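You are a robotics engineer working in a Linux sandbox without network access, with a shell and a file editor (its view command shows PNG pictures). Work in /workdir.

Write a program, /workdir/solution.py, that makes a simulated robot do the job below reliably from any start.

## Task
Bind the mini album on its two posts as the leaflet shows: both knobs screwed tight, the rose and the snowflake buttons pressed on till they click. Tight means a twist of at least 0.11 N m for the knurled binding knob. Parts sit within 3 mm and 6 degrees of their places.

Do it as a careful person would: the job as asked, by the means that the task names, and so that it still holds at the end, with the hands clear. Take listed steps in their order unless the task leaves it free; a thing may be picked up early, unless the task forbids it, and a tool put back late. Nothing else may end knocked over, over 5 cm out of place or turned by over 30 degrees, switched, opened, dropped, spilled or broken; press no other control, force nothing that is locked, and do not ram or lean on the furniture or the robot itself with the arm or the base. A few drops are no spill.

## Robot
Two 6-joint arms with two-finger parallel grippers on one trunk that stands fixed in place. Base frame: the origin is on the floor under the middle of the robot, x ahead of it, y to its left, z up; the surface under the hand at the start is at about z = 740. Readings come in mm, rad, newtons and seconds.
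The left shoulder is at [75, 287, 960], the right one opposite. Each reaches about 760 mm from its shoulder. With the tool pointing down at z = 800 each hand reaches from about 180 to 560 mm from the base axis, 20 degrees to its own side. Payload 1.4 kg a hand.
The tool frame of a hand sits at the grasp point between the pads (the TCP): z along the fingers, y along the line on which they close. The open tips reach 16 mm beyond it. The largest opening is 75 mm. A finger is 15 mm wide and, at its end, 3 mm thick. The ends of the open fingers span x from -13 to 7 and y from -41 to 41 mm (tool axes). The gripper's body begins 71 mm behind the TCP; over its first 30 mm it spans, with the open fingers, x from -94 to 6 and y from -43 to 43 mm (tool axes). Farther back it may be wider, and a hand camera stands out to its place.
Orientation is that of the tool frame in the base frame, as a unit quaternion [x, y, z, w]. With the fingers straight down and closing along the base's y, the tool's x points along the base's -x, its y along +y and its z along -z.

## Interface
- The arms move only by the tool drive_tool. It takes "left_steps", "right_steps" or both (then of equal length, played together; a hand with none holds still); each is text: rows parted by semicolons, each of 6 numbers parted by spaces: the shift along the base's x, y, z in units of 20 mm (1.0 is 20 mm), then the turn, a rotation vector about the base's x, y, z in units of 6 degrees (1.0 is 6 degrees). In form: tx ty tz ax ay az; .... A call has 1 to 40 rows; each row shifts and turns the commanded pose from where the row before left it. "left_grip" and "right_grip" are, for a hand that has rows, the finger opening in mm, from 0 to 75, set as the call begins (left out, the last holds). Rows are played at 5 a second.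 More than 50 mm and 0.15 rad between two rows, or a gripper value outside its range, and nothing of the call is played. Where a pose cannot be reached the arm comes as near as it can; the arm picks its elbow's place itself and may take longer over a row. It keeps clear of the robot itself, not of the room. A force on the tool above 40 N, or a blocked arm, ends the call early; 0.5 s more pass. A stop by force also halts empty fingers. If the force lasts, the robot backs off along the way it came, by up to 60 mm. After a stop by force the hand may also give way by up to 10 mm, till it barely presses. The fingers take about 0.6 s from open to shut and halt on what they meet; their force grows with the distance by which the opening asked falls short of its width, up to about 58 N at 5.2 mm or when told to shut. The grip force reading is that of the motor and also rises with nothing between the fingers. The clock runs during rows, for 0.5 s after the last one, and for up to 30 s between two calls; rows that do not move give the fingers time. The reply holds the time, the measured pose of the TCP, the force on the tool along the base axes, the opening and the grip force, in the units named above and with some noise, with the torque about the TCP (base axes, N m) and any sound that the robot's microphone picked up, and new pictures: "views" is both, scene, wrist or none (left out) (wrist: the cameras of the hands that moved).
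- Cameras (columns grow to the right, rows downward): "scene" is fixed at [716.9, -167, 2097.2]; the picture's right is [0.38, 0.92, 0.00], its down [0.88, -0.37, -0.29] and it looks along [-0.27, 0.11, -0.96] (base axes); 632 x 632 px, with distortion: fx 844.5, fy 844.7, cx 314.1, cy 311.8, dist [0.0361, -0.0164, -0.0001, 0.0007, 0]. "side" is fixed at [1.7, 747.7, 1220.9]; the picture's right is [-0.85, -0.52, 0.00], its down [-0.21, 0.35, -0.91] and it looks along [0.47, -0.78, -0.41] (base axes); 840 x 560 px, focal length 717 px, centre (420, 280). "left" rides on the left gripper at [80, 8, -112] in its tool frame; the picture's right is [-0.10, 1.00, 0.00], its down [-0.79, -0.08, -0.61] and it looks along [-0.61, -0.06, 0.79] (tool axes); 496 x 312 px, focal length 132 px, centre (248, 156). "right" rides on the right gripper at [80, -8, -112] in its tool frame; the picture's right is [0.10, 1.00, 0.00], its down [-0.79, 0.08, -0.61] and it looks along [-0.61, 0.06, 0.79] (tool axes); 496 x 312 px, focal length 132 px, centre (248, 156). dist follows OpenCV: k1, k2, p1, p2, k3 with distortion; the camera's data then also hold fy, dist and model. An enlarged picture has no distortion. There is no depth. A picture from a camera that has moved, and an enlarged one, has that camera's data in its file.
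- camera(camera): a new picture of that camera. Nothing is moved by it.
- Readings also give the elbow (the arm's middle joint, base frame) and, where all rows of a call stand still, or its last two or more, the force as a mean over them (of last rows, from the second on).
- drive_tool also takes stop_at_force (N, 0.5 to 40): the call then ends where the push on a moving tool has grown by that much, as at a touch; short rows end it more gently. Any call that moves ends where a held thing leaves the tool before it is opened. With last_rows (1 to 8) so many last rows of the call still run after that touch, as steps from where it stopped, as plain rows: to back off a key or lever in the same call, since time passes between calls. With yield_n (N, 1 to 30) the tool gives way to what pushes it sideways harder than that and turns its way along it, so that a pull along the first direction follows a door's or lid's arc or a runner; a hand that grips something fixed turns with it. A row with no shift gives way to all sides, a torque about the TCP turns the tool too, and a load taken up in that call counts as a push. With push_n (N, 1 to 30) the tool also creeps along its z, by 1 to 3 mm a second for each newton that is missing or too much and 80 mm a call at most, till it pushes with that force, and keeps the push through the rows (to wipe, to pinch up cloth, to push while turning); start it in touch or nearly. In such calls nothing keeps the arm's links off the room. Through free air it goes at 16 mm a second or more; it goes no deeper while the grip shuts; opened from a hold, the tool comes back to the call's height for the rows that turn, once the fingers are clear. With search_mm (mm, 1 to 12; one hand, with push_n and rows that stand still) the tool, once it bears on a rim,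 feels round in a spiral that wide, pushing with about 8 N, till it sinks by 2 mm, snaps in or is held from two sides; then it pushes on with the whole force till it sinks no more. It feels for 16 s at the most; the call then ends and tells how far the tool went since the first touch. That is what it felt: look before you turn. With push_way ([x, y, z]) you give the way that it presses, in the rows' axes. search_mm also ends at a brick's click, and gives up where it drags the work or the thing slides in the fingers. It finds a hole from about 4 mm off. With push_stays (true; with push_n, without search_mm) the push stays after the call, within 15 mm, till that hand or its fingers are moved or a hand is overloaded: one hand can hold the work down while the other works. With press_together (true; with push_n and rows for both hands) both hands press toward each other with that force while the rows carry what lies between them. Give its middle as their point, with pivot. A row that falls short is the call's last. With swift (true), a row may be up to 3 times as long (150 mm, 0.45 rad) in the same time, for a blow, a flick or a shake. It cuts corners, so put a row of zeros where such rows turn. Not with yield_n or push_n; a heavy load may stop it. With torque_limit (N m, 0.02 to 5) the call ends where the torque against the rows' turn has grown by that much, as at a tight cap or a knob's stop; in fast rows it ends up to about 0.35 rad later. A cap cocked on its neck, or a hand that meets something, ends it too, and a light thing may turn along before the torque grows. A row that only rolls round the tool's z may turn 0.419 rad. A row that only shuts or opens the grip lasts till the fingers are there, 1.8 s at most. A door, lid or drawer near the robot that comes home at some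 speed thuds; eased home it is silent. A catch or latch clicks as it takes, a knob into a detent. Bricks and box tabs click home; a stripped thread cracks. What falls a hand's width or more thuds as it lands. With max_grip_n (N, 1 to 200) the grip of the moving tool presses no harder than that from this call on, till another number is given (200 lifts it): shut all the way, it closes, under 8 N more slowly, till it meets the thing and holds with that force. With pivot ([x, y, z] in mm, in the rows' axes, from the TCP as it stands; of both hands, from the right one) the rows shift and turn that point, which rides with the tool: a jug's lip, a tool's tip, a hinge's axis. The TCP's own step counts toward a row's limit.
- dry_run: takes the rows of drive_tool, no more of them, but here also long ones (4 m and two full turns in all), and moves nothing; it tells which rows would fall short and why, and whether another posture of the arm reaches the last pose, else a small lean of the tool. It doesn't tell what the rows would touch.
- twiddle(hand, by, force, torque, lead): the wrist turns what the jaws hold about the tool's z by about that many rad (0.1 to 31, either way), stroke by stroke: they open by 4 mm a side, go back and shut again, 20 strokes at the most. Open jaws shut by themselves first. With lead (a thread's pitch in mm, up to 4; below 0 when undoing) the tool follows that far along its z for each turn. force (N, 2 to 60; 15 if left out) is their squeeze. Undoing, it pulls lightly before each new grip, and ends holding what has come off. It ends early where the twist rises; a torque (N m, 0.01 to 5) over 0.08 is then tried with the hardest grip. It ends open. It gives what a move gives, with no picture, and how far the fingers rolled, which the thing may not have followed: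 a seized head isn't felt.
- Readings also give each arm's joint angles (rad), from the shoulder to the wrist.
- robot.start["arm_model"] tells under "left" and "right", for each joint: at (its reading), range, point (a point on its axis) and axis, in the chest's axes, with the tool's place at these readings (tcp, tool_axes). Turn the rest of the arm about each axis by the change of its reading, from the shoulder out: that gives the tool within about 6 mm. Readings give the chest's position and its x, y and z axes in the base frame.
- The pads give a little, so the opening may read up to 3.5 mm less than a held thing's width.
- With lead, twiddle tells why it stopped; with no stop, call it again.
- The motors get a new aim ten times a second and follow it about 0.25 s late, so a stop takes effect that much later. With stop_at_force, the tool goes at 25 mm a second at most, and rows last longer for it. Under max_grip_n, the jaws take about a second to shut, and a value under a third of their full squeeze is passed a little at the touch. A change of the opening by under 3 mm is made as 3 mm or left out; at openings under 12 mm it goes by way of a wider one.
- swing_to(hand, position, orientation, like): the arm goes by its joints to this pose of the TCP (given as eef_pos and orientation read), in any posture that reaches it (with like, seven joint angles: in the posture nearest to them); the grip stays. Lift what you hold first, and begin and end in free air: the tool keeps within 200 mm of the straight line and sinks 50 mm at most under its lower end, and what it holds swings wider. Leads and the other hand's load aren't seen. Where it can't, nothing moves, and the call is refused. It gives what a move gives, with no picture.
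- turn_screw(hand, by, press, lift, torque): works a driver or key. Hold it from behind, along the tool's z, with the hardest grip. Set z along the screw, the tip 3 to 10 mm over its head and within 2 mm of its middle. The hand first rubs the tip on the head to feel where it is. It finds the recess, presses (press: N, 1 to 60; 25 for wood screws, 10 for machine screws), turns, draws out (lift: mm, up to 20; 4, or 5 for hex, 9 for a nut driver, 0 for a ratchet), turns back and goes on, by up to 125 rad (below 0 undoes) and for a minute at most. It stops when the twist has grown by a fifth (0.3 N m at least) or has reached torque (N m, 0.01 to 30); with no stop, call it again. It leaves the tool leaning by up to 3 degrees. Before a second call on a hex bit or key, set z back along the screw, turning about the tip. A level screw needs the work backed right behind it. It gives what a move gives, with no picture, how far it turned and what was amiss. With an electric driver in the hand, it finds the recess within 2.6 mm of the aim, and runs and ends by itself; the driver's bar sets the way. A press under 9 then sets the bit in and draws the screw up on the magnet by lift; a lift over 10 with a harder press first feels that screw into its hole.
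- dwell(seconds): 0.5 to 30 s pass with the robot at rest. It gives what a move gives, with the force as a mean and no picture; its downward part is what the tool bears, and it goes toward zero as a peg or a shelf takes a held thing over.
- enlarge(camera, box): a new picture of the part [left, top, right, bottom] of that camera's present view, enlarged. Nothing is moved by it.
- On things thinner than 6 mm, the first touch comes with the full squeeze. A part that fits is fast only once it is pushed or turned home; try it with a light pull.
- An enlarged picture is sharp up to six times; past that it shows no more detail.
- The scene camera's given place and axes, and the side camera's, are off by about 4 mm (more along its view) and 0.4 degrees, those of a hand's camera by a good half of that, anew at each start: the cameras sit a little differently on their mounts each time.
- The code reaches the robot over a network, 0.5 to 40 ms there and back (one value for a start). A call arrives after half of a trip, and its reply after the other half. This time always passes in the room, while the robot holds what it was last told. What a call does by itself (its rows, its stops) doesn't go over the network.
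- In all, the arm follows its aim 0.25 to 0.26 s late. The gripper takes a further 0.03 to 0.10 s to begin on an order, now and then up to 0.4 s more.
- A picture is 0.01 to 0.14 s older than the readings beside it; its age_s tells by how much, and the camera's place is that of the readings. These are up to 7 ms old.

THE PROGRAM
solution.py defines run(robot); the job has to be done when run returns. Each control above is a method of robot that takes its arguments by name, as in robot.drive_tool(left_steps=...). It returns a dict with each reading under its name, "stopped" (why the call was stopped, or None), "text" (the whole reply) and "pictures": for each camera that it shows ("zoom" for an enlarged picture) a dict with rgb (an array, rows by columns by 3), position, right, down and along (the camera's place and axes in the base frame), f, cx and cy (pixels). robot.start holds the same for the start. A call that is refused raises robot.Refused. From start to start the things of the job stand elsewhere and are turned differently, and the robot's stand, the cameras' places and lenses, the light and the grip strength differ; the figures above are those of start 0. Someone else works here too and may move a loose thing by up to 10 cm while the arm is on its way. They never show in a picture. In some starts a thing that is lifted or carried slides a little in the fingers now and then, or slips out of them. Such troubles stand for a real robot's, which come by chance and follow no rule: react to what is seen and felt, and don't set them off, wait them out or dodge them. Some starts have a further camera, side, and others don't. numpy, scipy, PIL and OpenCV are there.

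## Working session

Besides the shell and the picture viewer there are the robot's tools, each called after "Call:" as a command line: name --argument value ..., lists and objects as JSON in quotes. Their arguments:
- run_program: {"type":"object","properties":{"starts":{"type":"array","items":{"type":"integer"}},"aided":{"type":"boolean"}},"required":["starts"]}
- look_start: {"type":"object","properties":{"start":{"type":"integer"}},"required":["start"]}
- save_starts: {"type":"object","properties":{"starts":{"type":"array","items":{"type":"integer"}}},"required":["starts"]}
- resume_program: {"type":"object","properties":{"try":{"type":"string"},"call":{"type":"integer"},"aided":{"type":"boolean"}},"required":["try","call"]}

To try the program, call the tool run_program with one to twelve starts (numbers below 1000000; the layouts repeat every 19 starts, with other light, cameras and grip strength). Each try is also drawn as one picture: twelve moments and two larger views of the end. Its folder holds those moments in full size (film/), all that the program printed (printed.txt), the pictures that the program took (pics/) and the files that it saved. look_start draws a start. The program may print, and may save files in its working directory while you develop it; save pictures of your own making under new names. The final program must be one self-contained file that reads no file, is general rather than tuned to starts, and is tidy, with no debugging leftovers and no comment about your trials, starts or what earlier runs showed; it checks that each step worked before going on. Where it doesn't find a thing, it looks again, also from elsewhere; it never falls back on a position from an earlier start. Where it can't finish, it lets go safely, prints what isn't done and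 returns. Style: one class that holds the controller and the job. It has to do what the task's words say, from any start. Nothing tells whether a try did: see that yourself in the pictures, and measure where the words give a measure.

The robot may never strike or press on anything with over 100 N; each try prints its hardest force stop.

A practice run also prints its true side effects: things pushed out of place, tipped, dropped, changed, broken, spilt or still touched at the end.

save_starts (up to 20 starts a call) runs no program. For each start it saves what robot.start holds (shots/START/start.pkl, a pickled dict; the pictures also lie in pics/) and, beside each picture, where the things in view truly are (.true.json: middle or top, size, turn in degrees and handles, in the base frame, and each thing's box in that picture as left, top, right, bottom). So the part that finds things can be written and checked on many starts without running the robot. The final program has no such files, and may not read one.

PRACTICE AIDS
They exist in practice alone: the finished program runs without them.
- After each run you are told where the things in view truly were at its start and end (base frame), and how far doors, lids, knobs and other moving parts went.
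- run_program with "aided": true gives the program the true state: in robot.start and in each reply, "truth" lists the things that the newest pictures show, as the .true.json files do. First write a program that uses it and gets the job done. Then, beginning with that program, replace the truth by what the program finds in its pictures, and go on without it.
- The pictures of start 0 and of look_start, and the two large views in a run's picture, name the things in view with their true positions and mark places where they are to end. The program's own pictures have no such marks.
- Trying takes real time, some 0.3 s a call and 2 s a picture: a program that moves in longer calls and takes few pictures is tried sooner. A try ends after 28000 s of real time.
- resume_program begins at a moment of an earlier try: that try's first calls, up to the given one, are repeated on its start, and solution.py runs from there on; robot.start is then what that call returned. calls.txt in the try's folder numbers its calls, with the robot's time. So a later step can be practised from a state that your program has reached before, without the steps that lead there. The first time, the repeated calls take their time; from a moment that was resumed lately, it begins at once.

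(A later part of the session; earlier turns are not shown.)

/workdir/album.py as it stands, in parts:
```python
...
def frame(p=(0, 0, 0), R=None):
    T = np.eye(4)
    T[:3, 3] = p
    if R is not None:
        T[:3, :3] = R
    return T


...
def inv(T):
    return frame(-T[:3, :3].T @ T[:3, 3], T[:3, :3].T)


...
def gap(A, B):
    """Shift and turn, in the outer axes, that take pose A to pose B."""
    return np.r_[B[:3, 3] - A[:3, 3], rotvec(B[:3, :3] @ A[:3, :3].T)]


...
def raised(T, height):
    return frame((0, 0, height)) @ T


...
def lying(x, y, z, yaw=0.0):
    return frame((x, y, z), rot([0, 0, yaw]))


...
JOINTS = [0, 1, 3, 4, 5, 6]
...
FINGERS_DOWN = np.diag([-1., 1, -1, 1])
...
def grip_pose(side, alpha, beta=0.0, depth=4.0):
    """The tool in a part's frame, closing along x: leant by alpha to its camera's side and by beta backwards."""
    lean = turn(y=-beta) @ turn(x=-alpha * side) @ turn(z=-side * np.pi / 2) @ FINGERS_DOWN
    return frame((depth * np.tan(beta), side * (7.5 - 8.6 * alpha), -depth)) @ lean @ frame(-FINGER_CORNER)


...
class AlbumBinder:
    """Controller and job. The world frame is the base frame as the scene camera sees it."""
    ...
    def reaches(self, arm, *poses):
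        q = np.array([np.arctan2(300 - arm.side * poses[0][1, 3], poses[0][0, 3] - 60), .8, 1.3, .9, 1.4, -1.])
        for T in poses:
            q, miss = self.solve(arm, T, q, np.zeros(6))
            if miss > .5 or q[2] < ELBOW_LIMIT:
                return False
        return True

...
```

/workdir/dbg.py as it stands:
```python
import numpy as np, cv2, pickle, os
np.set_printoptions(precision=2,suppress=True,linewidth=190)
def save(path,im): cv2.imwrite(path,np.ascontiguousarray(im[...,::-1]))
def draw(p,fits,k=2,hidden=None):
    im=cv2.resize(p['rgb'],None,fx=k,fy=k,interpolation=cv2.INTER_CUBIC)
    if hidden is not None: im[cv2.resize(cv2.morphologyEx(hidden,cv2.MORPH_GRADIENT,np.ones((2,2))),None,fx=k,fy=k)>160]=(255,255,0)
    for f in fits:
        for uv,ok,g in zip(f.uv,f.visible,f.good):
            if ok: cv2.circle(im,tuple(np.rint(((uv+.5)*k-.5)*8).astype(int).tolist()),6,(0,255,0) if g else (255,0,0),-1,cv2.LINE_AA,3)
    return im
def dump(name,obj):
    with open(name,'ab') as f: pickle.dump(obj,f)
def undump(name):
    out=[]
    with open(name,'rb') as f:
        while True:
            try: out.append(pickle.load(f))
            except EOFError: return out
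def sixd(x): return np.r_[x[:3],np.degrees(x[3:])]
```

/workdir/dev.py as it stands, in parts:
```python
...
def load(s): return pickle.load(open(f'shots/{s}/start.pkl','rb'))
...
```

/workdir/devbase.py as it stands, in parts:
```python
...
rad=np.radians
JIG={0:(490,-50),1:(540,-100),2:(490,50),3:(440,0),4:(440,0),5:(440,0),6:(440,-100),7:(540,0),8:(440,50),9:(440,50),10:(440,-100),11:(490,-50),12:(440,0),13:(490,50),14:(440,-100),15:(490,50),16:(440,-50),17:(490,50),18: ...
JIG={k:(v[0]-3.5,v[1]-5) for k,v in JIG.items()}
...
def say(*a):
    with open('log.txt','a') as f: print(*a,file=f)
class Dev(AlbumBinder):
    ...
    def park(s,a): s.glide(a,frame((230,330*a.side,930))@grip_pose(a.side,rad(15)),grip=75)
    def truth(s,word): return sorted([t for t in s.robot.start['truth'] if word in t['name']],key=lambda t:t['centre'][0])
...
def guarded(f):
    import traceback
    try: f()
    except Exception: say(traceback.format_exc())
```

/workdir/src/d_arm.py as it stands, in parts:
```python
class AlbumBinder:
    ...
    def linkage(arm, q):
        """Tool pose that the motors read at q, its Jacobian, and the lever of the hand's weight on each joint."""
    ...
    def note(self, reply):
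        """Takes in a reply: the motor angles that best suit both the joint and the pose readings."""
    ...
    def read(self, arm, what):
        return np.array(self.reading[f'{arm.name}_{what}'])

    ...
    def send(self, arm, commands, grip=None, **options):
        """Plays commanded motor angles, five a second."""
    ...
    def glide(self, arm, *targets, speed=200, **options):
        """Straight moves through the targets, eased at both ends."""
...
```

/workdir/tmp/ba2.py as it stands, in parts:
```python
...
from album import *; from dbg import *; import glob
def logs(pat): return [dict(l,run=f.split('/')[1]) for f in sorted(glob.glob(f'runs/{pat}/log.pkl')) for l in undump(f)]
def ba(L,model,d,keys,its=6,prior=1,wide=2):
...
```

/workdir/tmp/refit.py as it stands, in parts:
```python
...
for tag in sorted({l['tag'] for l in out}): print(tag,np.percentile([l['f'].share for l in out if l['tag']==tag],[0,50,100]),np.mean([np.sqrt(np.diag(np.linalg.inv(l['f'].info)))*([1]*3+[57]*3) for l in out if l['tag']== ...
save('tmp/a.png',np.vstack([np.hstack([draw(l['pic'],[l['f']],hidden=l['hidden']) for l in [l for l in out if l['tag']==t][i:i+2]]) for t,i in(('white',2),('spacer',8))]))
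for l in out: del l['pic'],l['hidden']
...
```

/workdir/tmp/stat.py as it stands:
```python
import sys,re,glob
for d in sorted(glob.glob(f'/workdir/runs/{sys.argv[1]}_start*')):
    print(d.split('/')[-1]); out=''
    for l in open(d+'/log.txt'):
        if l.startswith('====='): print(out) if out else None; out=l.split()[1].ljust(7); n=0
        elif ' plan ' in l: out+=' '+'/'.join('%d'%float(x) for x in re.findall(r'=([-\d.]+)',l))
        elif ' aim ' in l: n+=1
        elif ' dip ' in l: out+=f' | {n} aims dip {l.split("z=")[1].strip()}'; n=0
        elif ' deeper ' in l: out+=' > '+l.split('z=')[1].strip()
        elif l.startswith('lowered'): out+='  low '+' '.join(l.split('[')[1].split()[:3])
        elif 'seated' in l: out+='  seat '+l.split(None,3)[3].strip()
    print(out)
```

```bash
cd /workdir && cat > tmp/reach3.py <<'EOF'
import sys; sys.path.insert(0,'/workdir')
from devbase import *
import album, pickle, json, dev
class Rb: pass
def mk(n):
    r=Rb(); r.start=pickle.load(open(f'/workdir/shots/{n}/start.pkl','rb')); return AlbumBinder(r)
def need(s,a,P,al,h,lim):
    album.ELBOW_LIMIT=lim
    for b in range(0,50):
        if s.reaches(a,raised(P,h)@grip_pose(a.side,rad(al),rad(b))): return b
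    return 99
if __name__=='__main__':
  for n in (1,7,0,6,2,3,8,16,14,17):
    s=mk(n); J=lying(*JIG[n],752)
    print(n,JIG[n],'L jig',[need(s,s.left,J@frame((3.5,0,0)),al,52,.85) for al in(20,25,30,35)],'R jig',[need(s,s.right,J@frame((20,0,0)),al,52,.85) for al in(20,25,30,35)],end=' ')
    tr=dev.truth(n)
    for k in('teal','red','cover','purple','spacer'):
        t=max([t for t in tr if k in t['name']],key=lambda t:t['centre'][0],default=None)
        if t is None: continue
        P=lying(*t['centre'][:2],752,rad(t['yaw']+90))@frame((3.5,0,0)); a=s.right if k=='spacer' else s.left
        print(k,[int(v) for v in t['centre'][:2]],[need(s,a,P,al,10,.6) for al in(15,30)],end=' ')
    print()
EOF
cat dev.py | head -20; python tmp/reach3.py
```

```text
import numpy as np, cv2, json, glob, pickle
def load(s): return pickle.load(open(f'shots/{s}/start.pkl','rb'))
def truth(s):
    T={}
    for f in glob.glob(f'shots/{s}/pics/*.true.json'):
        for t in json.load(open(f))['things']: T[(t['name'],tuple(t['centre']))]=t
    return list(T.values())
def proj(p,P):
    d=np.asarray(P,float)-p['position']
    z=d@np.asarray(p['along']); x=d@np.asarray(p['right'])/z; y=d@np.asarray(p['down'])/z
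    if 'dist' in p:
        k1,k2,p1,p2,k3=p['dist']; r=x*x+y*y; g=1+k1*r+k2*r*r+k3*r**3
        x,y=x*g+2*p1*x*y+p2*(r+2*x*x), y*g+p1*(r+2*y*y)+2*p2*x*y
    return np.stack([p['cx']+p['f']*x,p['cy']+p.get('fy',p['f'])*y],-1)
def ortho(p,z,x0=180,x1=760,y0=-460,y1=460,res=1.0):
    xs=np.arange(x1,x0,-res);ys=np.arange(y1,y0,-res)
    X,Y=np.meshgrid(xs,ys,indexing='ij')
    uv=proj(p,np.stack([X,Y,np.full_like(X,z)],-1)).astype(np.float32)-0.5
    return cv2.remap(p['rgb'],uv[...,0],uv[...,1],cv2.INTER_LINEAR),X,Y
def pic(path):
1 (536.5, -105) L jig [29, 24, 20, 16] R jig [4, 2, 1, 0] teal [619, 47] [20, 15] red [590, 183] [5, 5] cover [536, 47] [2, 0] purple [504, 192] [0, 0] spacer [649, -275] [15, 16] 
7 (536.5, -5) L jig [11, 8, 6, 3] R jig [14, 11, 8, 6] teal [621, 144] [13, 12] red [601, 281] [5, 7] cover [539, 150] [0, 0] purple [515, 284] [0, 0] spacer [651, -183] [18, 18] 
0 (486.5, -55) L jig [8, 4, 0, 0] R jig [0, 0, 0, 0] teal [500, 128] [0, 0] red [493, 270] [0, 0] cover [417, 122] [0, 0] purple [407, 263] [0, 0] spacer [574, -273] [0, 0] 
6 (436.5, -105) L jig [6, 1, 0, 0] R jig [0, 0, 0, 0] teal [485, 47] [0, 0] red [480, 189] [0, 0] cover [403, 54] [0, 0] purple [394, 191] [0, 0] spacer [549, -275] [0, 0] 
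2 (486.5, 45) L jig [0, 0, 0, 0] R jig [10, 6, 3, 0] teal [480, 225] [0, 0] red [577, 363] [1, 5] cover [398, 214] [0, 0] purple [491, 361] [0, 0] spacer [559, -108] [2, 0] 
3 (436.5, -5) L jig [0, 0, 0, 0] R jig [0, 0, 0, 0] teal [505, 152] [0, 0] red [488, 288] [0, 0] cover [422, 151] [0, 0] purple [402, 284] [0, 0] spacer [490, -179] [0, 0] 
8 (436.5, 45) L jig [0, 0, 0, 0] R jig [0, 0, 0, 0] teal [483, 199] [0, 0] red [513, 342] [0, 0] cover [400, 199] [0, 0] purple [427, 346] [0, 0] spacer [472, -119] [0, 0] 
16 (436.5, -55) L jig [0, 0, 0, 0] R jig [0, 0, 0, 0] teal [511, 109] [0, 0] red [501, 248] [0, 0] cover [429, 106] [0, 0] purple [415, 241] [0, 0] spacer [523, -222] [0, 0] 
14 (436.5, -105) L jig [6, 1, 0, 0] R jig [0, 0, 0, 0] teal [519, 47] [0, 0] red [646, 198] [16, 13] cover [436, 47] [0, 0] purple [561, 190] [0, 0] spacer [549, -275] [0, 0] 
17 (486.5, 45) L jig [0, 0, 0, 0] R jig [10, 6, 3, 0] teal [559, 210] [0, 0] red [624, 363] [12, 15] cover [476, 205] [0, 0] purple [538, 361] [0, 0] spacer [565, -123] [2, 0] 
```

```bash
cd /workdir && python - <<'EOF'
import sys,re,glob; sys.path.insert(0,'/workdir')
from dbg import *
import album
num=lambda s:np.array([float(x) for x in re.findall(r'-?\d+\.?\d*',s)])
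for d in sorted(glob.glob('runs/012_start*')):
    L={l['n']:l for l in undump(d+'/log.pkl')}
    D={'left':[],'right':[]}; 
    for l in open(d+'/log.txt'):
        if l.startswith('['): a=L[int(l[1:l.index(']')])]['arm']; k=0
        if ' aim ' in l:
            off=num(l.split('off=')[1].split(']')[0]); mv=num(l.split('moving=')[1])
            D[a.name].append((a.q[2],k,off,mv,a.lag.copy())); k+=1
    for n,v in D.items():
        q=np.array([x[0] for x in v]); k=np.array([x[1] for x in v]); off=np.array([x[2] for x in v]); mv=np.array([x[3] for x in v])>0
        f=lambda m:np.array([np.sqrt((off[m[:,j],j]**2).mean()) if m[:,j].any() else 0 for j in range(6)])
        print(d[-6:],n,len(v),'q3 %.2f'%q.mean(),'still first',f(~mv&(k==0)[:,None]).round(1),'later',f(~mv&(k>0)[:,None]).round(1),'moved first',f(mv&(k==0)[:,None]).round(1),'later',f(mv&(k>0)[:,None]).round(1),'fr',(v[-1][4][:,1]*1e3).round(0))
EOF
grep -A12 "===== spacer" runs/012_start8/log.txt | head -0; awk '/===== green/,/===== cover/' runs/012_start8/log.txt | grep aim | head -16 | cut -c1-150
```

```text
start0 left 61 q3 0.54 still first [ 1.8  8.3 13.6  5.2  0.8  2. ] later [ 0.9  7.5 23.9  5.9  1.5  2.1] moved first [ 0.  14.   0.  11.   3.   0.8] later [ 0.  19.3  0.  15.5  3.   3.4] fr [ 5. 14.  3.  6.  8.  7.]
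start0 right 37 q3 0.80 still first [1.1 1.9 6.7 0.  0.  1.3] later [0.9 1.7 6.1 3.3 0.8 1.2] moved first [0.  0.  0.  8.  2.9 0. ] later [0.  4.  0.  6.  2.4 4.4] fr [ 7. 15.  8.  9.  9.  8.]
start3 left 61 q3 1.34 still first [2.1 1.1 4.4 4.  1.2 2.2] later [1.2 0.5 4.1 0.2 1.3 1.8] moved first [0.  0.  0.  4.5 3.3 0. ] later [0.  4.7 0.  4.8 3.4 3.3] fr [ 5. 14.  7.  5.  8.  7.]
start3 right 36 q3 1.21 still first [1.5 1.6 5.9 0.  0.5 0.9] later [1.  0.7 7.4 0.  1.2 0.9] moved first [0.  2.2 0.  6.5 4.1 0. ] later [0.  4.1 0.  7.1 2.5 0. ] fr [ 5. 14.  8.  8.  9.  9.]
start6 left 53 q3 0.80 still first [ 2.3  1.2 12.  10.1  1.3  1.4] later [1.4 2.5 9.8 2.  1.1 1.2] moved first [0.  5.2 0.  6.8 4.2 1.9] later [0.  3.5 0.  6.6 2.7 2.9] fr [ 3. 14. 11.  8.  8.  7.]
start6 right 21 q3 1.52 still first [1.7 1.  3.5 0.  0.1 1.2] later [1.1 0.4 1.6 3.5 0.6 0.6] moved first [0.  0.  0.  4.5 2.6 0.2] later [0.  0.6 0.  4.7 2.3 0. ] fr [ 5. 15.  9.  7. 10.  9.]
start8 left 23 q3 1.47 still first [2.  1.4 0.5 0.  0.8 0.9] later [1.1 0.4 1.3 0.  0.5 0.9] moved first [0.  0.  0.  3.9 2.7 1.4] later [0.  0.  0.  5.4 1.6 0. ] fr [ 4. 15.  9.  7.  8.  7.]
start8 right 72 q3 0.81 still first [ 2.   3.1 16.8 14.9  0.8  1.7] later [ 1.1  2.3 13.4 13.8  1.3  1.6] moved first [ 0.   0.   0.  10.   3.3  0.4] later [0.  5.1 0.  6.5 2.8 4.6] fr [ 3. 14.  9.  7.  8.  6.]
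   aim miss=[ 1.33 -1.12 -0.   -0.33 -0.52 -0.26] above=5.37 off=[-1.77 -1.51  0.14 -3.98  1.2  -0.83] moving=[0 0 0 1 0 1]
   aim miss=[-1.14  0.   -0.   -0.08  0.07  0.01] above=6.12 off=[ 0.52 -0.49 -0.25 -0.72 -0.17  0.31] moving=[0 0 0 1 1 0]
   aim miss=[ 2.98  0.6  -0.    0.6  -0.61  0.08] above=4.39 off=[  1.93  -6.    19.14 -11.51   0.76   2.18] moving=[0 0 0 1 1 0]
   aim miss=[ 1.53 -0.12 -0.    0.52  0.16  0.18] above=2.04 off=[  1.04 -16.13  22.31  -9.04  -0.18   1.85] moving=[0 1 0 1 1 1]
   aim miss=[ 2.16  0.9  -0.    0.66  0.49  0.04] above=6.71 off=[ 1.58 -1.57 17.32 -4.39 -2.8   2.32] moving=[0 0 0 1 1 0]
   aim miss=[ 2.89  0.45 -0.    0.51  0.67  0.08] above=2.88 off=[ 0.65 -5.28 13.42  1.37 -5.12  0.79] moving=[0 0 0 1 1 0]
   aim miss=[ 3.35  0.92 -0.    0.55  0.83  0.12] above=1.63 off=[ 0.53 -6.17 20.32 -8.98 -2.61  1.77] moving=[0 1 0 1 1 0]
   aim miss=[ 2.24  0.63 -0.    0.35  1.43  0.24] above=2.14 off=[ 0.65 -2.01 14.32 -3.8  -2.92 -3.74] moving=[0 1 0 1 1 1]
   aim miss=[ 1.94  0.58 -0.    0.25  1.88 -0.28] above=2.12 off=[ 0.97  1.5   8.25 -3.14 -4.22 -0.05] moving=[0 1 0 1 1 0]
   aim miss=[ 1.37 -0.39 -0.    0.03  2.21 -0.33] above=2.02 off=[ 3.13 -0.11 12.16 -9.64 -0.75  2.76] moving=[0 1 0 1 1 0]
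   aim miss=[ 1.25 -1.27 -0.    0.04  2.7  -0.26] above=1.92 off=[  1.93  -4.59  21.93 -19.6   -1.29   4.33] moving=[0 1 0 0 1 0]
   aim miss=[ 0.91 -0.97 -0.    0.1   3.31 -0.01] above=1.81 off=[  2.31   0.07  12.47 -11.72  -0.35   1.61] moving=[0 1 0 0 1 0]
   aim miss=[ 3.91  0.71 -0.    0.11 -0.52  0.08] above=4.42 off=[  3.22  -4.93  28.03 -23.48  -3.77   1.9 ] moving=[0 0 0 1 1 0]
   aim miss=[ 0.55 -0.96 -0.   -0.43  0.67  0.19] above=-0.26 off=[ 3.14 -7.82 11.56  9.26  2.82  2.37] moving=[0 1 0 1 1 1]
   aim miss=[ 3.77  2.67 -0.    0.46  0.33  0.1 ] above=4.84 off=[ 0.63 -3.37 19.17 -4.77 -1.13  0.2 ] moving=[0 0 0 1 0 0]
   aim miss=[ 2.62  1.12 -0.   -0.05  0.89  0.05] above=1.54 off=[ 1.    0.36 10.91  9.64 -1.97  2.5 ] moving=[0 1 0 1 1 0]
```

```bash
cd /workdir && cat > solution.py <<'EOF'
import sys; sys.path.insert(0,'/workdir')
from devbase import *
class X(Dev):
    def job(s):
        for a in (s.left,s.right):
            say(a.name,'start',s.read(a,'eef_pos'),s.read(a,'orientation'),a.home[:3,3],sixd(gap(FINGERS_DOWN,a.home))[3:])
            s.park(a)
        for a in (s.left,s.right):
          for sync in (0,1):
            if sync:
                T=a.command; r=s.note(s.robot.swing_to(hand=a.name,position=T[:3,3].tolist(),orientation=Rotation.from_matrix(T[:3,:3]).as_quat().tolist())); say(r['text'][:200])
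            for q2,q3,q4 in[(.8,1.5,.6),(.9,1.2,.9),(1.0,1.0,1.0),(1.1,.8,1.1),(1.2,.6,1.2),(1.25,.45,1.25),(1.3,.35,1.3)]:
                q=np.array([.3,q2-.12,q3,q4,1.2,-1.]); res=[]
                for sg in(1,-1):
                    s.send(a,[q+sg*.06*np.array([1,1,1,-1,1,1])*k for k in(1,1,1,.8,.6,.4,.25,.1,0,0,0)])
                    raw=s.read(a,'joint angles')[JOINTS]; res.append(q-raw)
                pose=frame(s.read(a,'eef_pos'),Rotation.from_quat(s.read(a,'orientation')).as_matrix())
                say(a.name,sync,q3,'mid',((res[0]+res[1])/2*1e3).round(0),'half',((res[1]-res[0])/2*1e3).round(0),'model',sixd(gap(pose,s.linkage(a,raw)[0])).round(1),'lev',s.linkage(a,q)[2].round(1)[1:4])
            s.park(a)
def run(robot): guarded(X(robot).job)
EOF
```

```text
(no output)
```

Call:
run_program --starts '[0,8]'

```text
start 0: the program ran to its end; ended at 197 s after 64 calls; force stops 0; side effects: none; picture: runs/013_start0/film.png
truly, at the start (base frame, mm): purple album page middle [407.0, 263.0, 755.0], turned -84.0 degrees; spacer strip middle [403.0, -206.0, 754.0], turned -110.0 degrees; teal album page middle [500.0, 128.0, 755.0], turned -89.0 degrees; spacer strip middle [446.0, -223.0, 754.0], turned -113.0 degrees; white album page middle [328.0, 116.0, 755.0], turned -85.0 degrees; spacer strip middle [489.0, -240.0, 754.0], turned -111.0 degrees; red album page middle [493.0, 270.0, 755.0], turned -87.0 degrees; spacer strip middle [532.0, -256.0, 754.0], turned -109.0 degrees; green album page middle [322.0, 256.0, 755.0], turned -83.0 degrees; spacer strip middle [574.0, -273.0, 754.0], turned -112.0 degrees; album front cover middle [417.0, 122.0, 756.0], turned -88.0 degrees; knurled binding knob middle [327.0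, -149.0, 747.0], turned -83.0 degrees; knurled binding knob middle [343.0, -311.0, 747.0], turned -51.0 degrees; paper rose middle [405.0, -123.0, 747.0], turned -93.0 degrees; snowflake button middle [616.0, -42.0, 744.0], turned -57.0 degrees; snowflake button middle [399.0, -69.0, 744.0], turned -17.0 degrees
truly, at the end (base frame, mm): purple album page middle [407.0, 263.0, 755.0], turned -84.0 degrees; spacer strip middle [403.0, -206.0, 754.0], turned -110.0 degrees; teal album page middle [500.0, 128.0, 755.0], turned -89.0 degrees; spacer strip middle [446.0, -223.0, 754.0], turned -113.0 degrees; white album page middle [328.0, 116.0, 755.0], turned -85.0 degrees; spacer strip middle [489.0, -240.0, 754.0], turned -111.0 degrees; red album page middle [493.0, 270.0, 755.0], turned -87.0 degrees; spacer strip middle [532.0, -256.0, 754.0], turned -109.0 degrees; green album page middle [322.0, 256.0, 755.0], turned -83.0 degrees; spacer strip middle [574.0, -273.0, 754.0], turned -112.0 degrees; album front cover middle [417.0, 122.0, 756.0], turned -88.0 degrees; knurled binding knob middle [327.0, -149.0, 747.0], turned -83.0 degrees; knurled binding knob middle [343.0, -311.0, 747.0], turned -51.0 degrees; paper rose middle [405.0, -123.0, 747.0], turned -93.0 degrees; snowflake button middle [616.0, -42.0, 744.0], turned -57.0 degrees; snowflake button middle [399.0, -69.0, 744.0], turned -17.0 degrees

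start 8: the program ran to its end; ended at 196 s after 64 calls; force stops 0; side effects: none; picture: runs/013_start8/film.png
truly, at the start (base frame, mm): purple album page middle [427.0, 346.0, 755.0], turned -91.0 degrees; spacer strip middle [289.0, -100.0, 754.0], turned -95.0 degrees; teal album page middle [483.0, 199.0, 755.0], turned -93.0 degrees; spacer strip middle [335.0, -105.0, 754.0], turned -98.0 degrees; white album page middle [311.0, 200.0, 755.0], turned -89.0 degrees; spacer strip middle [381.0, -110.0, 754.0], turned -96.0 degrees; red album page middle [513.0, 342.0, 755.0], turned -94.0 degrees; spacer strip middle [427.0, -114.0, 754.0], turned -94.0 degrees; green album page middle [341.0, 350.0, 755.0], turned -90.0 degrees; spacer strip middle [472.0, -119.0, 754.0], turned -97.0 degrees; album front cover middle [400.0, 199.0, 756.0], turned -92.0 degrees; knurled binding knob middle [566.0, -229.0, 747.0], turned -152.0 degrees; knurled binding knob middle [674.0, -172.0, 747.0], turned -158.0 degrees; paper rose middle [326.0, 4.0, 747.0], turned -54.0 degrees; snowflake button middle [328.0, -233.0, 744.0], turned -159.0 degrees; snowflake button middle [244.0, -224.0, 744.0], turned 105.0 degrees
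truly, at the end (base frame, mm): purple album page middle [427.0, 346.0, 755.0], turned -91.0 degrees; spacer strip middle [289.0, -100.0, 754.0], turned -95.0 degrees; teal album page middle [483.0, 199.0, 755.0], turned -93.0 degrees; spacer strip middle [335.0, -105.0, 754.0], turned -98.0 degrees; white album page middle [311.0, 200.0, 755.0], turned -89.0 degrees; spacer strip middle [381.0, -110.0, 754.0], turned -96.0 degrees; red album page middle [513.0, 342.0, 755.0], turned -94.0 degrees; spacer strip middle [427.0, -114.0, 754.0], turned -94.0 degrees; green album page middle [341.0, 350.0, 755.0], turned -90.0 degrees; spacer strip middle [472.0, -119.0, 754.0], turned -97.0 degrees; album front cover middle [400.0, 199.0, 756.0], turned -92.0 degrees; knurled binding knob middle [566.0, -229.0, 747.0], turned -152.0 degrees; knurled binding knob middle [674.0, -172.0, 747.0], turned -158.0 degrees; paper rose middle [326.0, 4.0, 747.0], turned -54.0 degrees; snowflake button middle [328.0, -233.0, 744.0], turned -159.0 degrees; snowflake button middle [244.0, -224.0, 744.0], turned 105.0 degrees
```

```bash
cd /workdir && cut -c1-170 runs/013_start0/log.txt; grep -E "^right" runs/013_start8/log.txt | cut -c1-100
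```

```text
left start [ 263.6   81.4 1008. ] [0.01 1.   0.   0.01] [ 263.7   81.8 1008.3] [ 0.34 -0.79 -0.71]
right start [ 336.5 -203.4  964.5] [-0.  1.  0. -0.] [ 336.5 -203.1  964.8] [0.32 0.45 0.15]
left 0 1.5 mid [-1.  1. -1. -1. -1. -1.] half [ 4. 16.  9. -8.  9.  1.] model [ 0.3 -0.2  0.7  0.  -0.1  0. ] lev [-1.1 -0.7 -0.1]
left 0 1.2 mid [-2. -3. -2. -1. -2. -3.] half [ 5. 19. -1.  2.  6.  5.] model [-0.3 -0.2  0.1 -0.   0.1 -0. ] lev [-1.1 -0.7 -0.1]
left 0 1.0 mid [ -1.  10. -20.  11.  -1.  -1.] half [ 4. 17.  4. -4.  9.  6.] model [-0.  -0.6  0.3 -0.   0.  -0. ] lev [-1.2 -0.7 -0.1]
left 0 0.8 mid [ -2.  -1. -10.   2.  -4.  -3.] half [ 5. 19.  0. -2.  8.  5.] model [-0.4  0.1 -0.3 -0.   0.1  0. ] lev [-1.2 -0.7 -0.1]
left 0 0.6 mid [ -1.   4. -16.   7.  -1.  -1.] half [  6.  36. -28.  13.   9.   6.] model [-0.4  0.   0.   0.1  0.  -0.1] lev [-1.3 -0.7 -0.1]
left 0 0.45 mid [-3. -3. -8.  2. -2. -3.] half [  5.  14. -25.  12.   8.   7.] model [ 0.  -0.  -0.   0.   0.1  0. ] lev [-1.3 -0.7 -0.1]
left 0 0.35 mid [  -3.   60. -105.   57.   -4.   -3.] half [  5.  19. -21.  11.   8.   7.] model [ 0.1  0.   0.3  0.1 -0.   0.1] lev [-1.3 -0.7 -0.1]
t: 56.2
left_eef_pos: [226.2, 335.7, 940.8]
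left_orientation: [0.702, 0.7, -0.089, 0.092]
left_force: [-1.0, -2.7, -0.5]
left_moment: [-0.06, 0.04, 0.03]
left_width: 75.0
left_grasp_force: 0.3
left_jo
left 1 1.5 mid [ 0. -4. -2.  1. -4. -2.] half [ 5. 17.  2. -1.  8.  6.] model [ 0.3  0.5 -0.3  0.1 -0.  -0. ] lev [-1.1 -0.7 -0.1]
left 1 1.2 mid [ 0. -1. -6.  3.  0.  2.] half [ 5. 18.  5. -4. 10.  5.] model [ 0.1 -0.3  0.3  0.  -0.   0. ] lev [-1.1 -0.7 -0.1]
left 1 1.0 mid [-1.  1. -9.  3. -2.  2.] half [ 6. 22. -2.  1. 10.  7.] model [-0.5  0.1  0.1 -0.   0.  -0. ] lev [-1.2 -0.7 -0.1]
left 1 0.8 mid [ -2.  10. -19.   9.  -1.   1.] half [ 7. 16.  5. -5. 11.  8.] model [-0.1  0.1  0.2 -0.   0.1  0. ] lev [-1.2 -0.7 -0.1]
left 1 0.6 mid [-1. -6. -2.  3. -3. -0.] half [ 6. 16.  0.  0.  9.  5.] model [ 0.2 -0.   0.4  0.  -0.1  0. ] lev [-1.3 -0.7 -0.1]
left 1 0.45 mid [ -1.  -3. -17.   7.  -2.  -3.] half [  6.  24. -22.   7.   8.   7.] model [-0.   0.5 -0.  -0.   0.  -0. ] lev [-1.3 -0.7 -0.1]
left 1 0.35 mid [ -2.  19. -47.  25.  -3.  -4.] half [  5.  -7.  44. -25.   7.   6.] model [-0.2 -0.1  0.   0.1  0.   0. ] lev [-1.3 -0.7 -0.1]
right 0 1.5 mid [ 0. -5. -1.  1. -4. -1.] half [ 7. 17.  2. -3. 10.  8.] model [ 0.4 -0.1  0.6  0.1 -0.1 -0. ] lev [-1.1 -0.7 -0.1]
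right 0 1.2 mid [-1. -1. -6.  2. -3.  1.] half [ 6. 22. -2. -3.  9.  8.] model [-0.  -0.3  0.3 -0.1 -0.1 -0.1] lev [-1.1 -0.7 -0.1]
right 0 1.0 mid [-1.  3. -8.  2. -3.  2.] half [ 6. 17.  3. -4. 11.  9.] model [ 0.2  0.2  1.1  0.  -0.2  0.1] lev [-1.2 -0.7 -0.1]
right 0 0.8 mid [ -2.  11. -23.  13.  -3.  -3.] half [ 5. 17.  1. -3.  9.  9.] model [-0.1 -0.   0.1  0.   0.  -0. ] lev [-1.2 -0.7 -0.1]
right 0 0.6 mid [ -1.   8. -22.   9.  -2.  -3.] half [  6.  28. -15.   6.  10.   7.] model [-0.2  0.   0.3  0.  -0.  -0. ] lev [-1.3 -0.7 -0.1]
right 0 0.45 mid [ -2.  15. -42.  18.  -2.  -2.] half [  7.  30. -38.  19.  10.   8.] model [-0.  -0.2  0.7  0.1 -0.  -0. ] lev [-1.3 -0.7 -0.1]
right 0 0.35 mid [ -2.  10. -27.  11.  -3.  -0.] half [  7.  37. -58.  31.  11.   9.] model [-0.3  0.2 -0.2 -0.   0.1  0. ] lev [-1.3 -0.7 -0.1]
t: 150.6
left_eef_pos: [227.3, 335.0, 942.0]
left_orientation: [0.7, 0.702, -0.093, 0.092]
left_force: [0.4, 0.8, -0.5]
left_moment: [-0.03, -0.02, 0.05]
left_width: 75.0
left_grasp_force: 0.1
left_jo
right 1 1.5 mid [ 0. -1. -1. -3. -3. -1.] half [ 7. 18.  3. -4.  7.  6.] model [-0.  -0.2  0.3  0.1 -0.1 -0.1] lev [-1.1 -0.7 -0.1]
right 1 1.2 mid [ 1. -1. -3. -2. -1.  2.] half [ 6. 17.  9. -8.  9.  9.] model [-0.1 -0.7  0.4 -0.  -0.1 -0.1] lev [-1.1 -0.7 -0.1]
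right 1 1.0 mid [ 1.  3. -9.  3.  1.  3.] half [ 5. 18.  0. -3.  7.  8.] model [-0.1  0.3  0.8  0.  -0.1  0.1] lev [-1.2 -0.7 -0.1]
right 1 0.8 mid [ -1.   3. -10.   2.  -2.  -2.] half [ 4. 16.  2. -5.  8.  8.] model [-0.4  0.6 -0.5  0.   0.  -0. ] lev [-1.2 -0.7 -0.1]
right 1 0.6 mid [ 1.  0. -5. -1. -2. -1.] half [ 6. 14. -3.  3. 10.  9.] model [ 0.4 -0.1  1.   0.  -0.2  0.1] lev [-1.3 -0.7 -0.1]
right 1 0.45 mid [  1.  33. -68.  34.   0.  -2.] half [  6.  20. -32.  14.  10.   8.] model [-0.1 -0.4  0.3 -0.  -0.   0. ] lev [-1.3 -0.7 -0.1]
right 1 0.35 mid [ -1.  18. -45.  19.  -2.  -4.] half [  4.  25. -44.  23.   4.   6.] model [ 0.  -0.  -0.1  0.1 -0.  -0. ] lev [-1.3 -0.7 -0.1]
right start [ 302.7 -131.5 1010.5] [-0.    1.   -0.   -0.01] [ 302.7 -131.5 1010.7] [-0.22  1.23  0.
right 0 1.5 mid [ 1. -0. -2. -1.  1. -0.] half [ 5. 15.  8. -6.  9.  5.] model [-0.3  0.3  0.5  0.  
right 0 1.2 mid [ 0.  4. -5.  3. -4. -1.] half [ 5. 18.  1.  0.  8.  6.] model [ 0.  -0.4  0.1 -0.  
right 0 1.0 mid [ 1.  2. -7.  4. -2. -0.] half [ 5. 16. -2.  2.  8.  7.] model [ 0.6 -0.4  0.7 -0.1 
right 0 0.8 mid [ -1.   9. -18.  10.  -2.  -1.] half [ 4. 13.  6. -4.  8.  5.] model [-0.4  0.2  0.1
right 0 0.6 mid [  0.   6. -23.  12.  -2.  -1.] half [  5.  20. -14.   8.  10.   6.] model [ 0.1 -0.
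right 0 0.45 mid [ -3.   9. -37.  20.  -5.  -2.] half [  5.  27. -16.   8.   8.   4.] model [-0.6  0
right 0 0.35 mid [ -1.  25. -56.  29.  -4.  -3.] half [ 4. 10. -4.  3.  7.  5.] model [ 0.  -0.4  0.
right 1 1.5 mid [-1.  2. -4.  1.  0. -0.] half [ 6. 18.  4. -5. 10.  5.] model [-0.1  0.2  0.   0.  
right 1 1.2 mid [-1. -3. -3. -1.  0. -3.] half [ 4. 20.  1. -4.  8.  7.] model [-0.4 -0.1  0.1  0.1 
right 1 1.0 mid [-1.  5. -7.  1. -2. -0.] half [ 4. 15. -2. -1.  6.  5.] model [-0.2 -0.1 -0.2 -0.1 
right 1 0.8 mid [-2.  3. -6.  1. -2. -2.] half [ 4. 23.  0. -1.  8.  4.] model [ 0.2  0.4  0.2  0.  
right 1 0.6 mid [  0.  11. -27.  12.   0.   1.] half [ 5. 15.  7. -6. 10. 10.] model [ 0.   0.3  0.3
right 1 0.45 mid [ 0. -2. -4. -0.  0. -1.] half [  5.  27. -36.  16.   6.   8.] model [-0.2 -0.4  0.
right 1 0.35 mid [ -3.   5. -16.  -1.  -5.  -5.] half [  5.  20. -41.  20.   9.   7.] model [-0.2 -0
```

```bash
cd /workdir
cat > solution.py <<'EOF'
import sys; sys.path.insert(0,'/workdir')
from devbase import *
class X(Dev):
    def job(s):
        for a in (s.left,s.right): s.park(a)
        a=s.right; q0=np.array([.3,1.05,.6,1.2,1.2,-1.]); v=np.array([0,-.5,1,-.5,0,0]); E=np.eye(6)
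        def rep(tag,q): say(tag,((a.q-q)*1e3).round(0))
        s.glide(a,s.linkage(a,q0)[0]); s.send(a,[q0]*2); rep('start',q0)
        for k in list(range(1,9))+list(range(7,-9,-1))+list(range(-7,1)):
            q=q0+v*.01*k; s.send(a,[q]); say('radial',k*10,round((a.q-q0)[2]*1e3))
        for j in (1,3,4,0,5):
            for step,n in((.001,30),(.003,10),(.01,3),(.03,1)):
                q=q0.copy(); out=[]
                for sg in(1,1,-1,-1):
                    s.send(a,[q+E[j]*step*sg*(i+1) for i in range(n)]); q=q+E[j]*.03*sg; out.append(((a.q-q)*1e3).round(0)[[j,2]])
                say('joint',j,step,*out)
        for i in range(4): s.send(a,[q0]*5); rep('rest',q0)
        for i in range(6):
            q=q0+E[1]*.03*(i%2); T=s.linkage(a,q)[0]; s.note(s.robot.swing_to(hand=a.name,position=T[:3,3].tolist(),orientation=Rotation.from_matrix(T[:3,:3]).as_quat().tolist())); a.command=T; rep('swing %.1f'%s.reading['t'],q)
        s.park(a)
def run(robot): guarded(X(robot).job)
EOF
```

```text
(no output)
```

Call:
run_program --starts '[0]' --aided true

```text
start 0: the program ran to its end; ended at 275 s after 127 calls; force stops 0; side effects: none; picture: runs/014_start0/film.png
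truly, at the start (base frame, mm): purple album page middle [407.0, 263.0, 755.0], turned -84.0 degrees; spacer strip middle [403.0, -206.0, 754.0], turned -110.0 degrees; teal album page middle [500.0, 128.0, 755.0], turned -89.0 degrees; spacer strip middle [446.0, -223.0, 754.0], turned -113.0 degrees; white album page middle [328.0, 116.0, 755.0], turned -85.0 degrees; spacer strip middle [489.0, -240.0, 754.0], turned -111.0 degrees; red album page middle [493.0, 270.0, 755.0], turned -87.0 degrees; spacer strip middle [532.0, -256.0, 754.0], turned -109.0 degrees; green album page middle [322.0, 256.0, 755.0], turned -83.0 degrees; spacer strip middle [574.0, -273.0, 754.0], turned -112.0 degrees; album front cover middle [417.0, 122.0, 756.0], turned -88.0 degrees; knurled binding knob middle [327.0, -149.0, 747.0], turned -83.0 degrees; knurled binding knob middle [343.0, -311.0, 747.0], turned -51.0 degrees; paper rose middle [405.0, -123.0, 747.0], turned -93.0 degrees; snowflake button middle [616.0, -42.0, 744.0], turned -57.0 degrees; snowflake button middle [399.0, -69.0, 744.0], turned -17.0 degrees
truly, at the end (base frame, mm): purple album page middle [407.0, 263.0, 755.0], turned -84.0 degrees; spacer strip middle [403.0, -206.0, 754.0], turned -110.0 degrees; teal album page middle [500.0, 128.0, 755.0], turned -89.0 degrees; spacer strip middle [446.0, -223.0, 754.0], turned -113.0 degrees; white album page middle [328.0, 116.0, 755.0], turned -85.0 degrees; spacer strip middle [489.0, -240.0, 754.0], turned -111.0 degrees; red album page middle [493.0, 270.0, 755.0], turned -87.0 degrees; spacer strip middle [532.0, -256.0, 754.0], turned -109.0 degrees; green album page middle [322.0, 256.0, 755.0], turned -83.0 degrees; spacer strip middle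 [574.0, -273.0, 754.0], turned -112.0 degrees; album front cover middle [417.0, 122.0, 756.0], turned -88.0 degrees; knurled binding knob middle [327.0, -149.0, 747.0], turned -83.0 degrees; knurled binding knob middle [343.0, -311.0, 747.0], turned -51.0 degrees; paper rose middle [405.0, -123.0, 747.0], turned -93.0 degrees; snowflake button middle [616.0, -42.0, 744.0], turned -57.0 degrees; snowflake button middle [399.0, -69.0, 744.0], turned -17.0 degrees
```

```bash
cd /workdir && grep radial runs/014_start0/log.txt | awk '{printf "%s:%s  ",$2,$3}'; echo; grep -v radial runs/014_start0/log.txt
```

```text
10:4  20:16  30:14  40:34  50:34  60:49  70:49  80:67  70:65  60:60  50:60  40:49  30:28  20:27  10:-1  0:-3  -10:-3  -20:-3  -30:-15  -40:-26  -50:-52  -60:-51  -70:-101  -80:-101  -70:-101  -60:-64  -50:-50  -40:-29  -30:-29  -20:-29  -10:-10  0:-8  
start [-0.  6.  4.  1.  1. -5.]
joint 1 0.001 [-22.  30.] [-18.   9.] [9. 0.] [11. -0.]
joint 1 0.003 [ -4. -17.] [-22.  21.] [16. -5.] [11.  2.]
joint 1 0.01 [-15.   2.] [ -8. -14.] [ 18. -15.] [ 36. -38.]
joint 1 0.03 [-12.   9.] [ -8. -11.] [14.  4.] [ 7. 25.]
joint 3 0.001 [ 20. -35.] [ 21. -40.] [ 13. -10.] [ 11. -12.]
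joint 3 0.003 [-6.  7.] [-24.  27.] [11.  0.] [ 15. -19.]
joint 3 0.01 [-12.  13.] [-16.  13.] [ 18. -14.] [1. 6.]
joint 3 0.03 [ 2. -8.] [  8. -19.] [0. 6.] [8. 7.]
joint 4 0.001 [-12. -14.] [-10. -38.] [ 7. -9.] [ 11. -22.]
joint 4 0.003 [ -5. -15.] [-7. -8.] [14. -8.] [ 8. 11.]
joint 4 0.01 [-5. 22.] [-9. -0.] [  9. -22.] [ 12. -14.]
joint 4 0.03 [-8.  6.] [-6. -3.] [9. 2.] [ 8. -1.]
joint 0 0.001 [-5.  9.] [-7.  6.] [ 5. 13.] [ 6. -8.]
joint 0 0.003 [-7. 13.] [-7. 11.] [6. 2.] [7. 2.]
joint 0 0.01 [-3. -6.] [ -5. -31.] [ 5. -8.] [7. 2.]
joint 0 0.03 [-6.  6.] [ -2. -48.] [  7. -21.] [3. 6.]
joint 5 0.001 [-13.   6.] [-17.  -5.] [  7. -26.] [  7. -21.]
joint 5 0.003 [-5. 32.] [-11.  -5.] [ 9. 14.] [  9. -24.]
joint 5 0.01 [-7. -5.] [-6. 11.] [ 8. 15.] [  5. -14.]
joint 5 0.03 [-10. -18.] [-10. -18.] [  7. -24.] [ 7. 13.]
rest [ 1.  3.  9. -6.  1.  7.]
rest [ 0.  3.  9. -6.  1.  7.]
rest [ 0.  2.  9. -6.  1.  7.]
rest [ 0.  3.  8. -5.  1.  7.]
swing 266.4 [-0.  1. 13. -8.  1.  7.]
swing 267.2 [ -1. -23.   8.  -4.   1.   5.]
swing 268.0 [ 2.  5.  7. -3.  1.  3.]
swing 268.8 [ -0. -24.  14.  -8.   1.   4.]
swing 269.5 [ -1.   5.  22. -10.   1.   2.]
swing 270.3 [  2. -17.   2.  -1.   3.   3.]
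```

```bash
cd /workdir
python - <<'EOF'
import sys,re,glob; sys.path.insert(0,'/workdir')
from dbg import *
from album import *
ims=[]
for st in (0,8):
  t=open(f'runs/012_start{st}/log.txt').read()
  L={l['n']:l for l in undump(f'runs/012_start{st}/log.pkl')}
  for blk in t.split('=====')[1:]:
    if not blk.startswith(' spacer'): continue
    print(st,' | '.join(l.split('held right')[1] if 'held' in l else 'DIP'+l.split('z=')[1] for l in blk.split('\n') if 'held right' in l or ' dip ' in l).replace('  ',' ').replace('  ',' ')[:330])
  H=[l for l in L.values() if l['tag']=='held' and l['arm'].name=='right']
  for l in (H[0],H[1],H[-3]): ims.append(draw(l['pic'],[l['fit']],1,l['hidden'])); print(np.sqrt(np.diag(np.linalg.inv(l['fit'].info)))*[1,1,1,57,57,57])
save('tmp/a.png',np.vstack([np.hstack(ims[:3]),np.hstack(ims[3:])]))
EOF
```

```text
0  0.98 66 [ 0.01 0.22 -0.34 0.11 -0.25 -0.1 ] | 0.98 61 [ 0.07 -0.23 0.14 -0.13 -0.26 0.01] | DIP-0.2 | 0.93 59 [ 0.27 -1.65 1.47 -0.8 0.18 0.16] | DIP2.55 | 0.94 49 [-0.35 1.8 -1.57 0.84 0.12 -0.2 ] | DIP-4.38 | 0.86 38 [ 0.11 -1.03 0.76 -0.3 0.3 -0.01]
0  0.93 56 [-0. 0.86 -0.05 0.34 -0.24 -0.07] | 0.99 62 [-0.04 0.45 -0.45 0.01 0.19 -0.03] | DIP-0.75 | 0.97 66 [-0.01 0.09 -0.09 -0.08 -0.04 -0. ] | DIP-3.95 | 0.85 40 [ 0.26 -2.21 1.82 -1.04 -0.01 0.02]
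0  0.99 60 [-0.01 0.71 -0.08 0.09 -0.54 0.1 ] | 0.95 60 [ 0.04 0.13 -0.07 0.1 -0.18 -0.02] | DIP-3.34 | 0.63 32 [-0.07 -0.36 0.99 0.47 -0.56 -0.6 ]
0  0.99 69 [ 0.01 0.86 -0.03 0.02 -0.37 -0.37] | 0.92 59 [ 0.11 -0.35 0.35 -0.18 -0.56 0.06] | DIP-1.32 | 0.91 55 [ 0.18 -1.15 0.93 -0.56 0.46 0.1 ] | DIP1.54 | 0.97 57 [-0.25 1.61 -1.31 0.72 -0.23 -0.15] | DIP-4.06 | 0.87 34 [ 0.07 -0.79 0.73 -0.23 0.12 0. ]
0  0.98 64 [-0.02 0.47 -0.43 0.2 -0.19 -0.16] | 0.97 64 [ 0.02 -0.08 0.07 -0.1 -0.2 0.04] | DIP-3.78 | 0.85 41 [-0.05 -0.62 0.53 -0.79 0.32 0.02]
[0.08 0.38 0.32 0.19 1.29 0.07]
[0.14 0.49 0.4  0.22 1.93 0.07]
[0.14 0.46 0.41 0.23 2.01 0.08]
8  0.99 69 [0.18 1.32 0.12 0.25 0.34 0.24] | 0.96 64 [-0.09 0.23 -0.22 0.14 0.37 -0.02] | DIP-1.29 | 0.95 60 [ 0.11 -0.24 0.27 -0.1 -0.49 0.1 ] | DIP-0.73 | 0.96 63 [-0.15 0.86 -0.68 0.3 0.5 -0.03] | DIP-4.25 | 0.89 40 [ 0.22 -1.91 1.59 -0.68 0.21 0.05]
8  1.00 65 [0.17 0.27 0.49 0.01 0.67 0.23] | 0.92 62 [-0.06 0.45 -0.35 0.18 0.05 0.07] | DIP-5.9 | 0.89 49 [ 0.13 -1.18 0.93 -0.52 -0.45 0.22]
8  0.97 67 [ 0.15 -0.01 0.39 -0.21 0.31 -0.06] | 0.93 60 [-0.01 0.25 -0.23 -0.1 -0.07 0.25] | DIP-0.78 | 0.96 67 [-0.06 0.14 -0.18 -0.03 0.52 0.04] | DIP-2.44 | 0.84 37 [ 0.3 -1.9 1.42 -0.63 -1.12 0.07]
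8  0.95 61 [ 0.1 0.09 0.19 -0.09 0.36 0.12] | 0.94 60 [-0.06 0.56 -0.47 0.11 -0.19 -0.02] | DIP-1.21 | 0.96 59 [ 0. -0.02 0.01 -0.11 -0.21 0.22] | DIP-3.63 | 0.82 43 [ 0.18 -1.85 1.23 -0.54 -0.35 0.08]
8  0.93 62 [ 0.12 0.41 0.48 -0.01 0.85 0.37] | 0.87 55 [ 0.43 -3.01 2.35 -1.06 -0.17 0.13] | DIP1.16 | 0.97 63 [-0.38 2.77 -2.1 0.49 -0.31 -0.18] | DIP-0.58 | 0.90 61 [-0. 0.06 -0.03 -0. 0.12 -0.02] | DIP-5.35 | 0.83 46 [ 0.42 -2.6 2.25 -1.19 -0.03 0.12]
[0.09 0.48 0.37 0.19 1.42 0.07]
[0.09 0.45 0.35 0.19 1.43 0.08]
[0.1  0.46 0.36 0.2  1.45 0.08]
```

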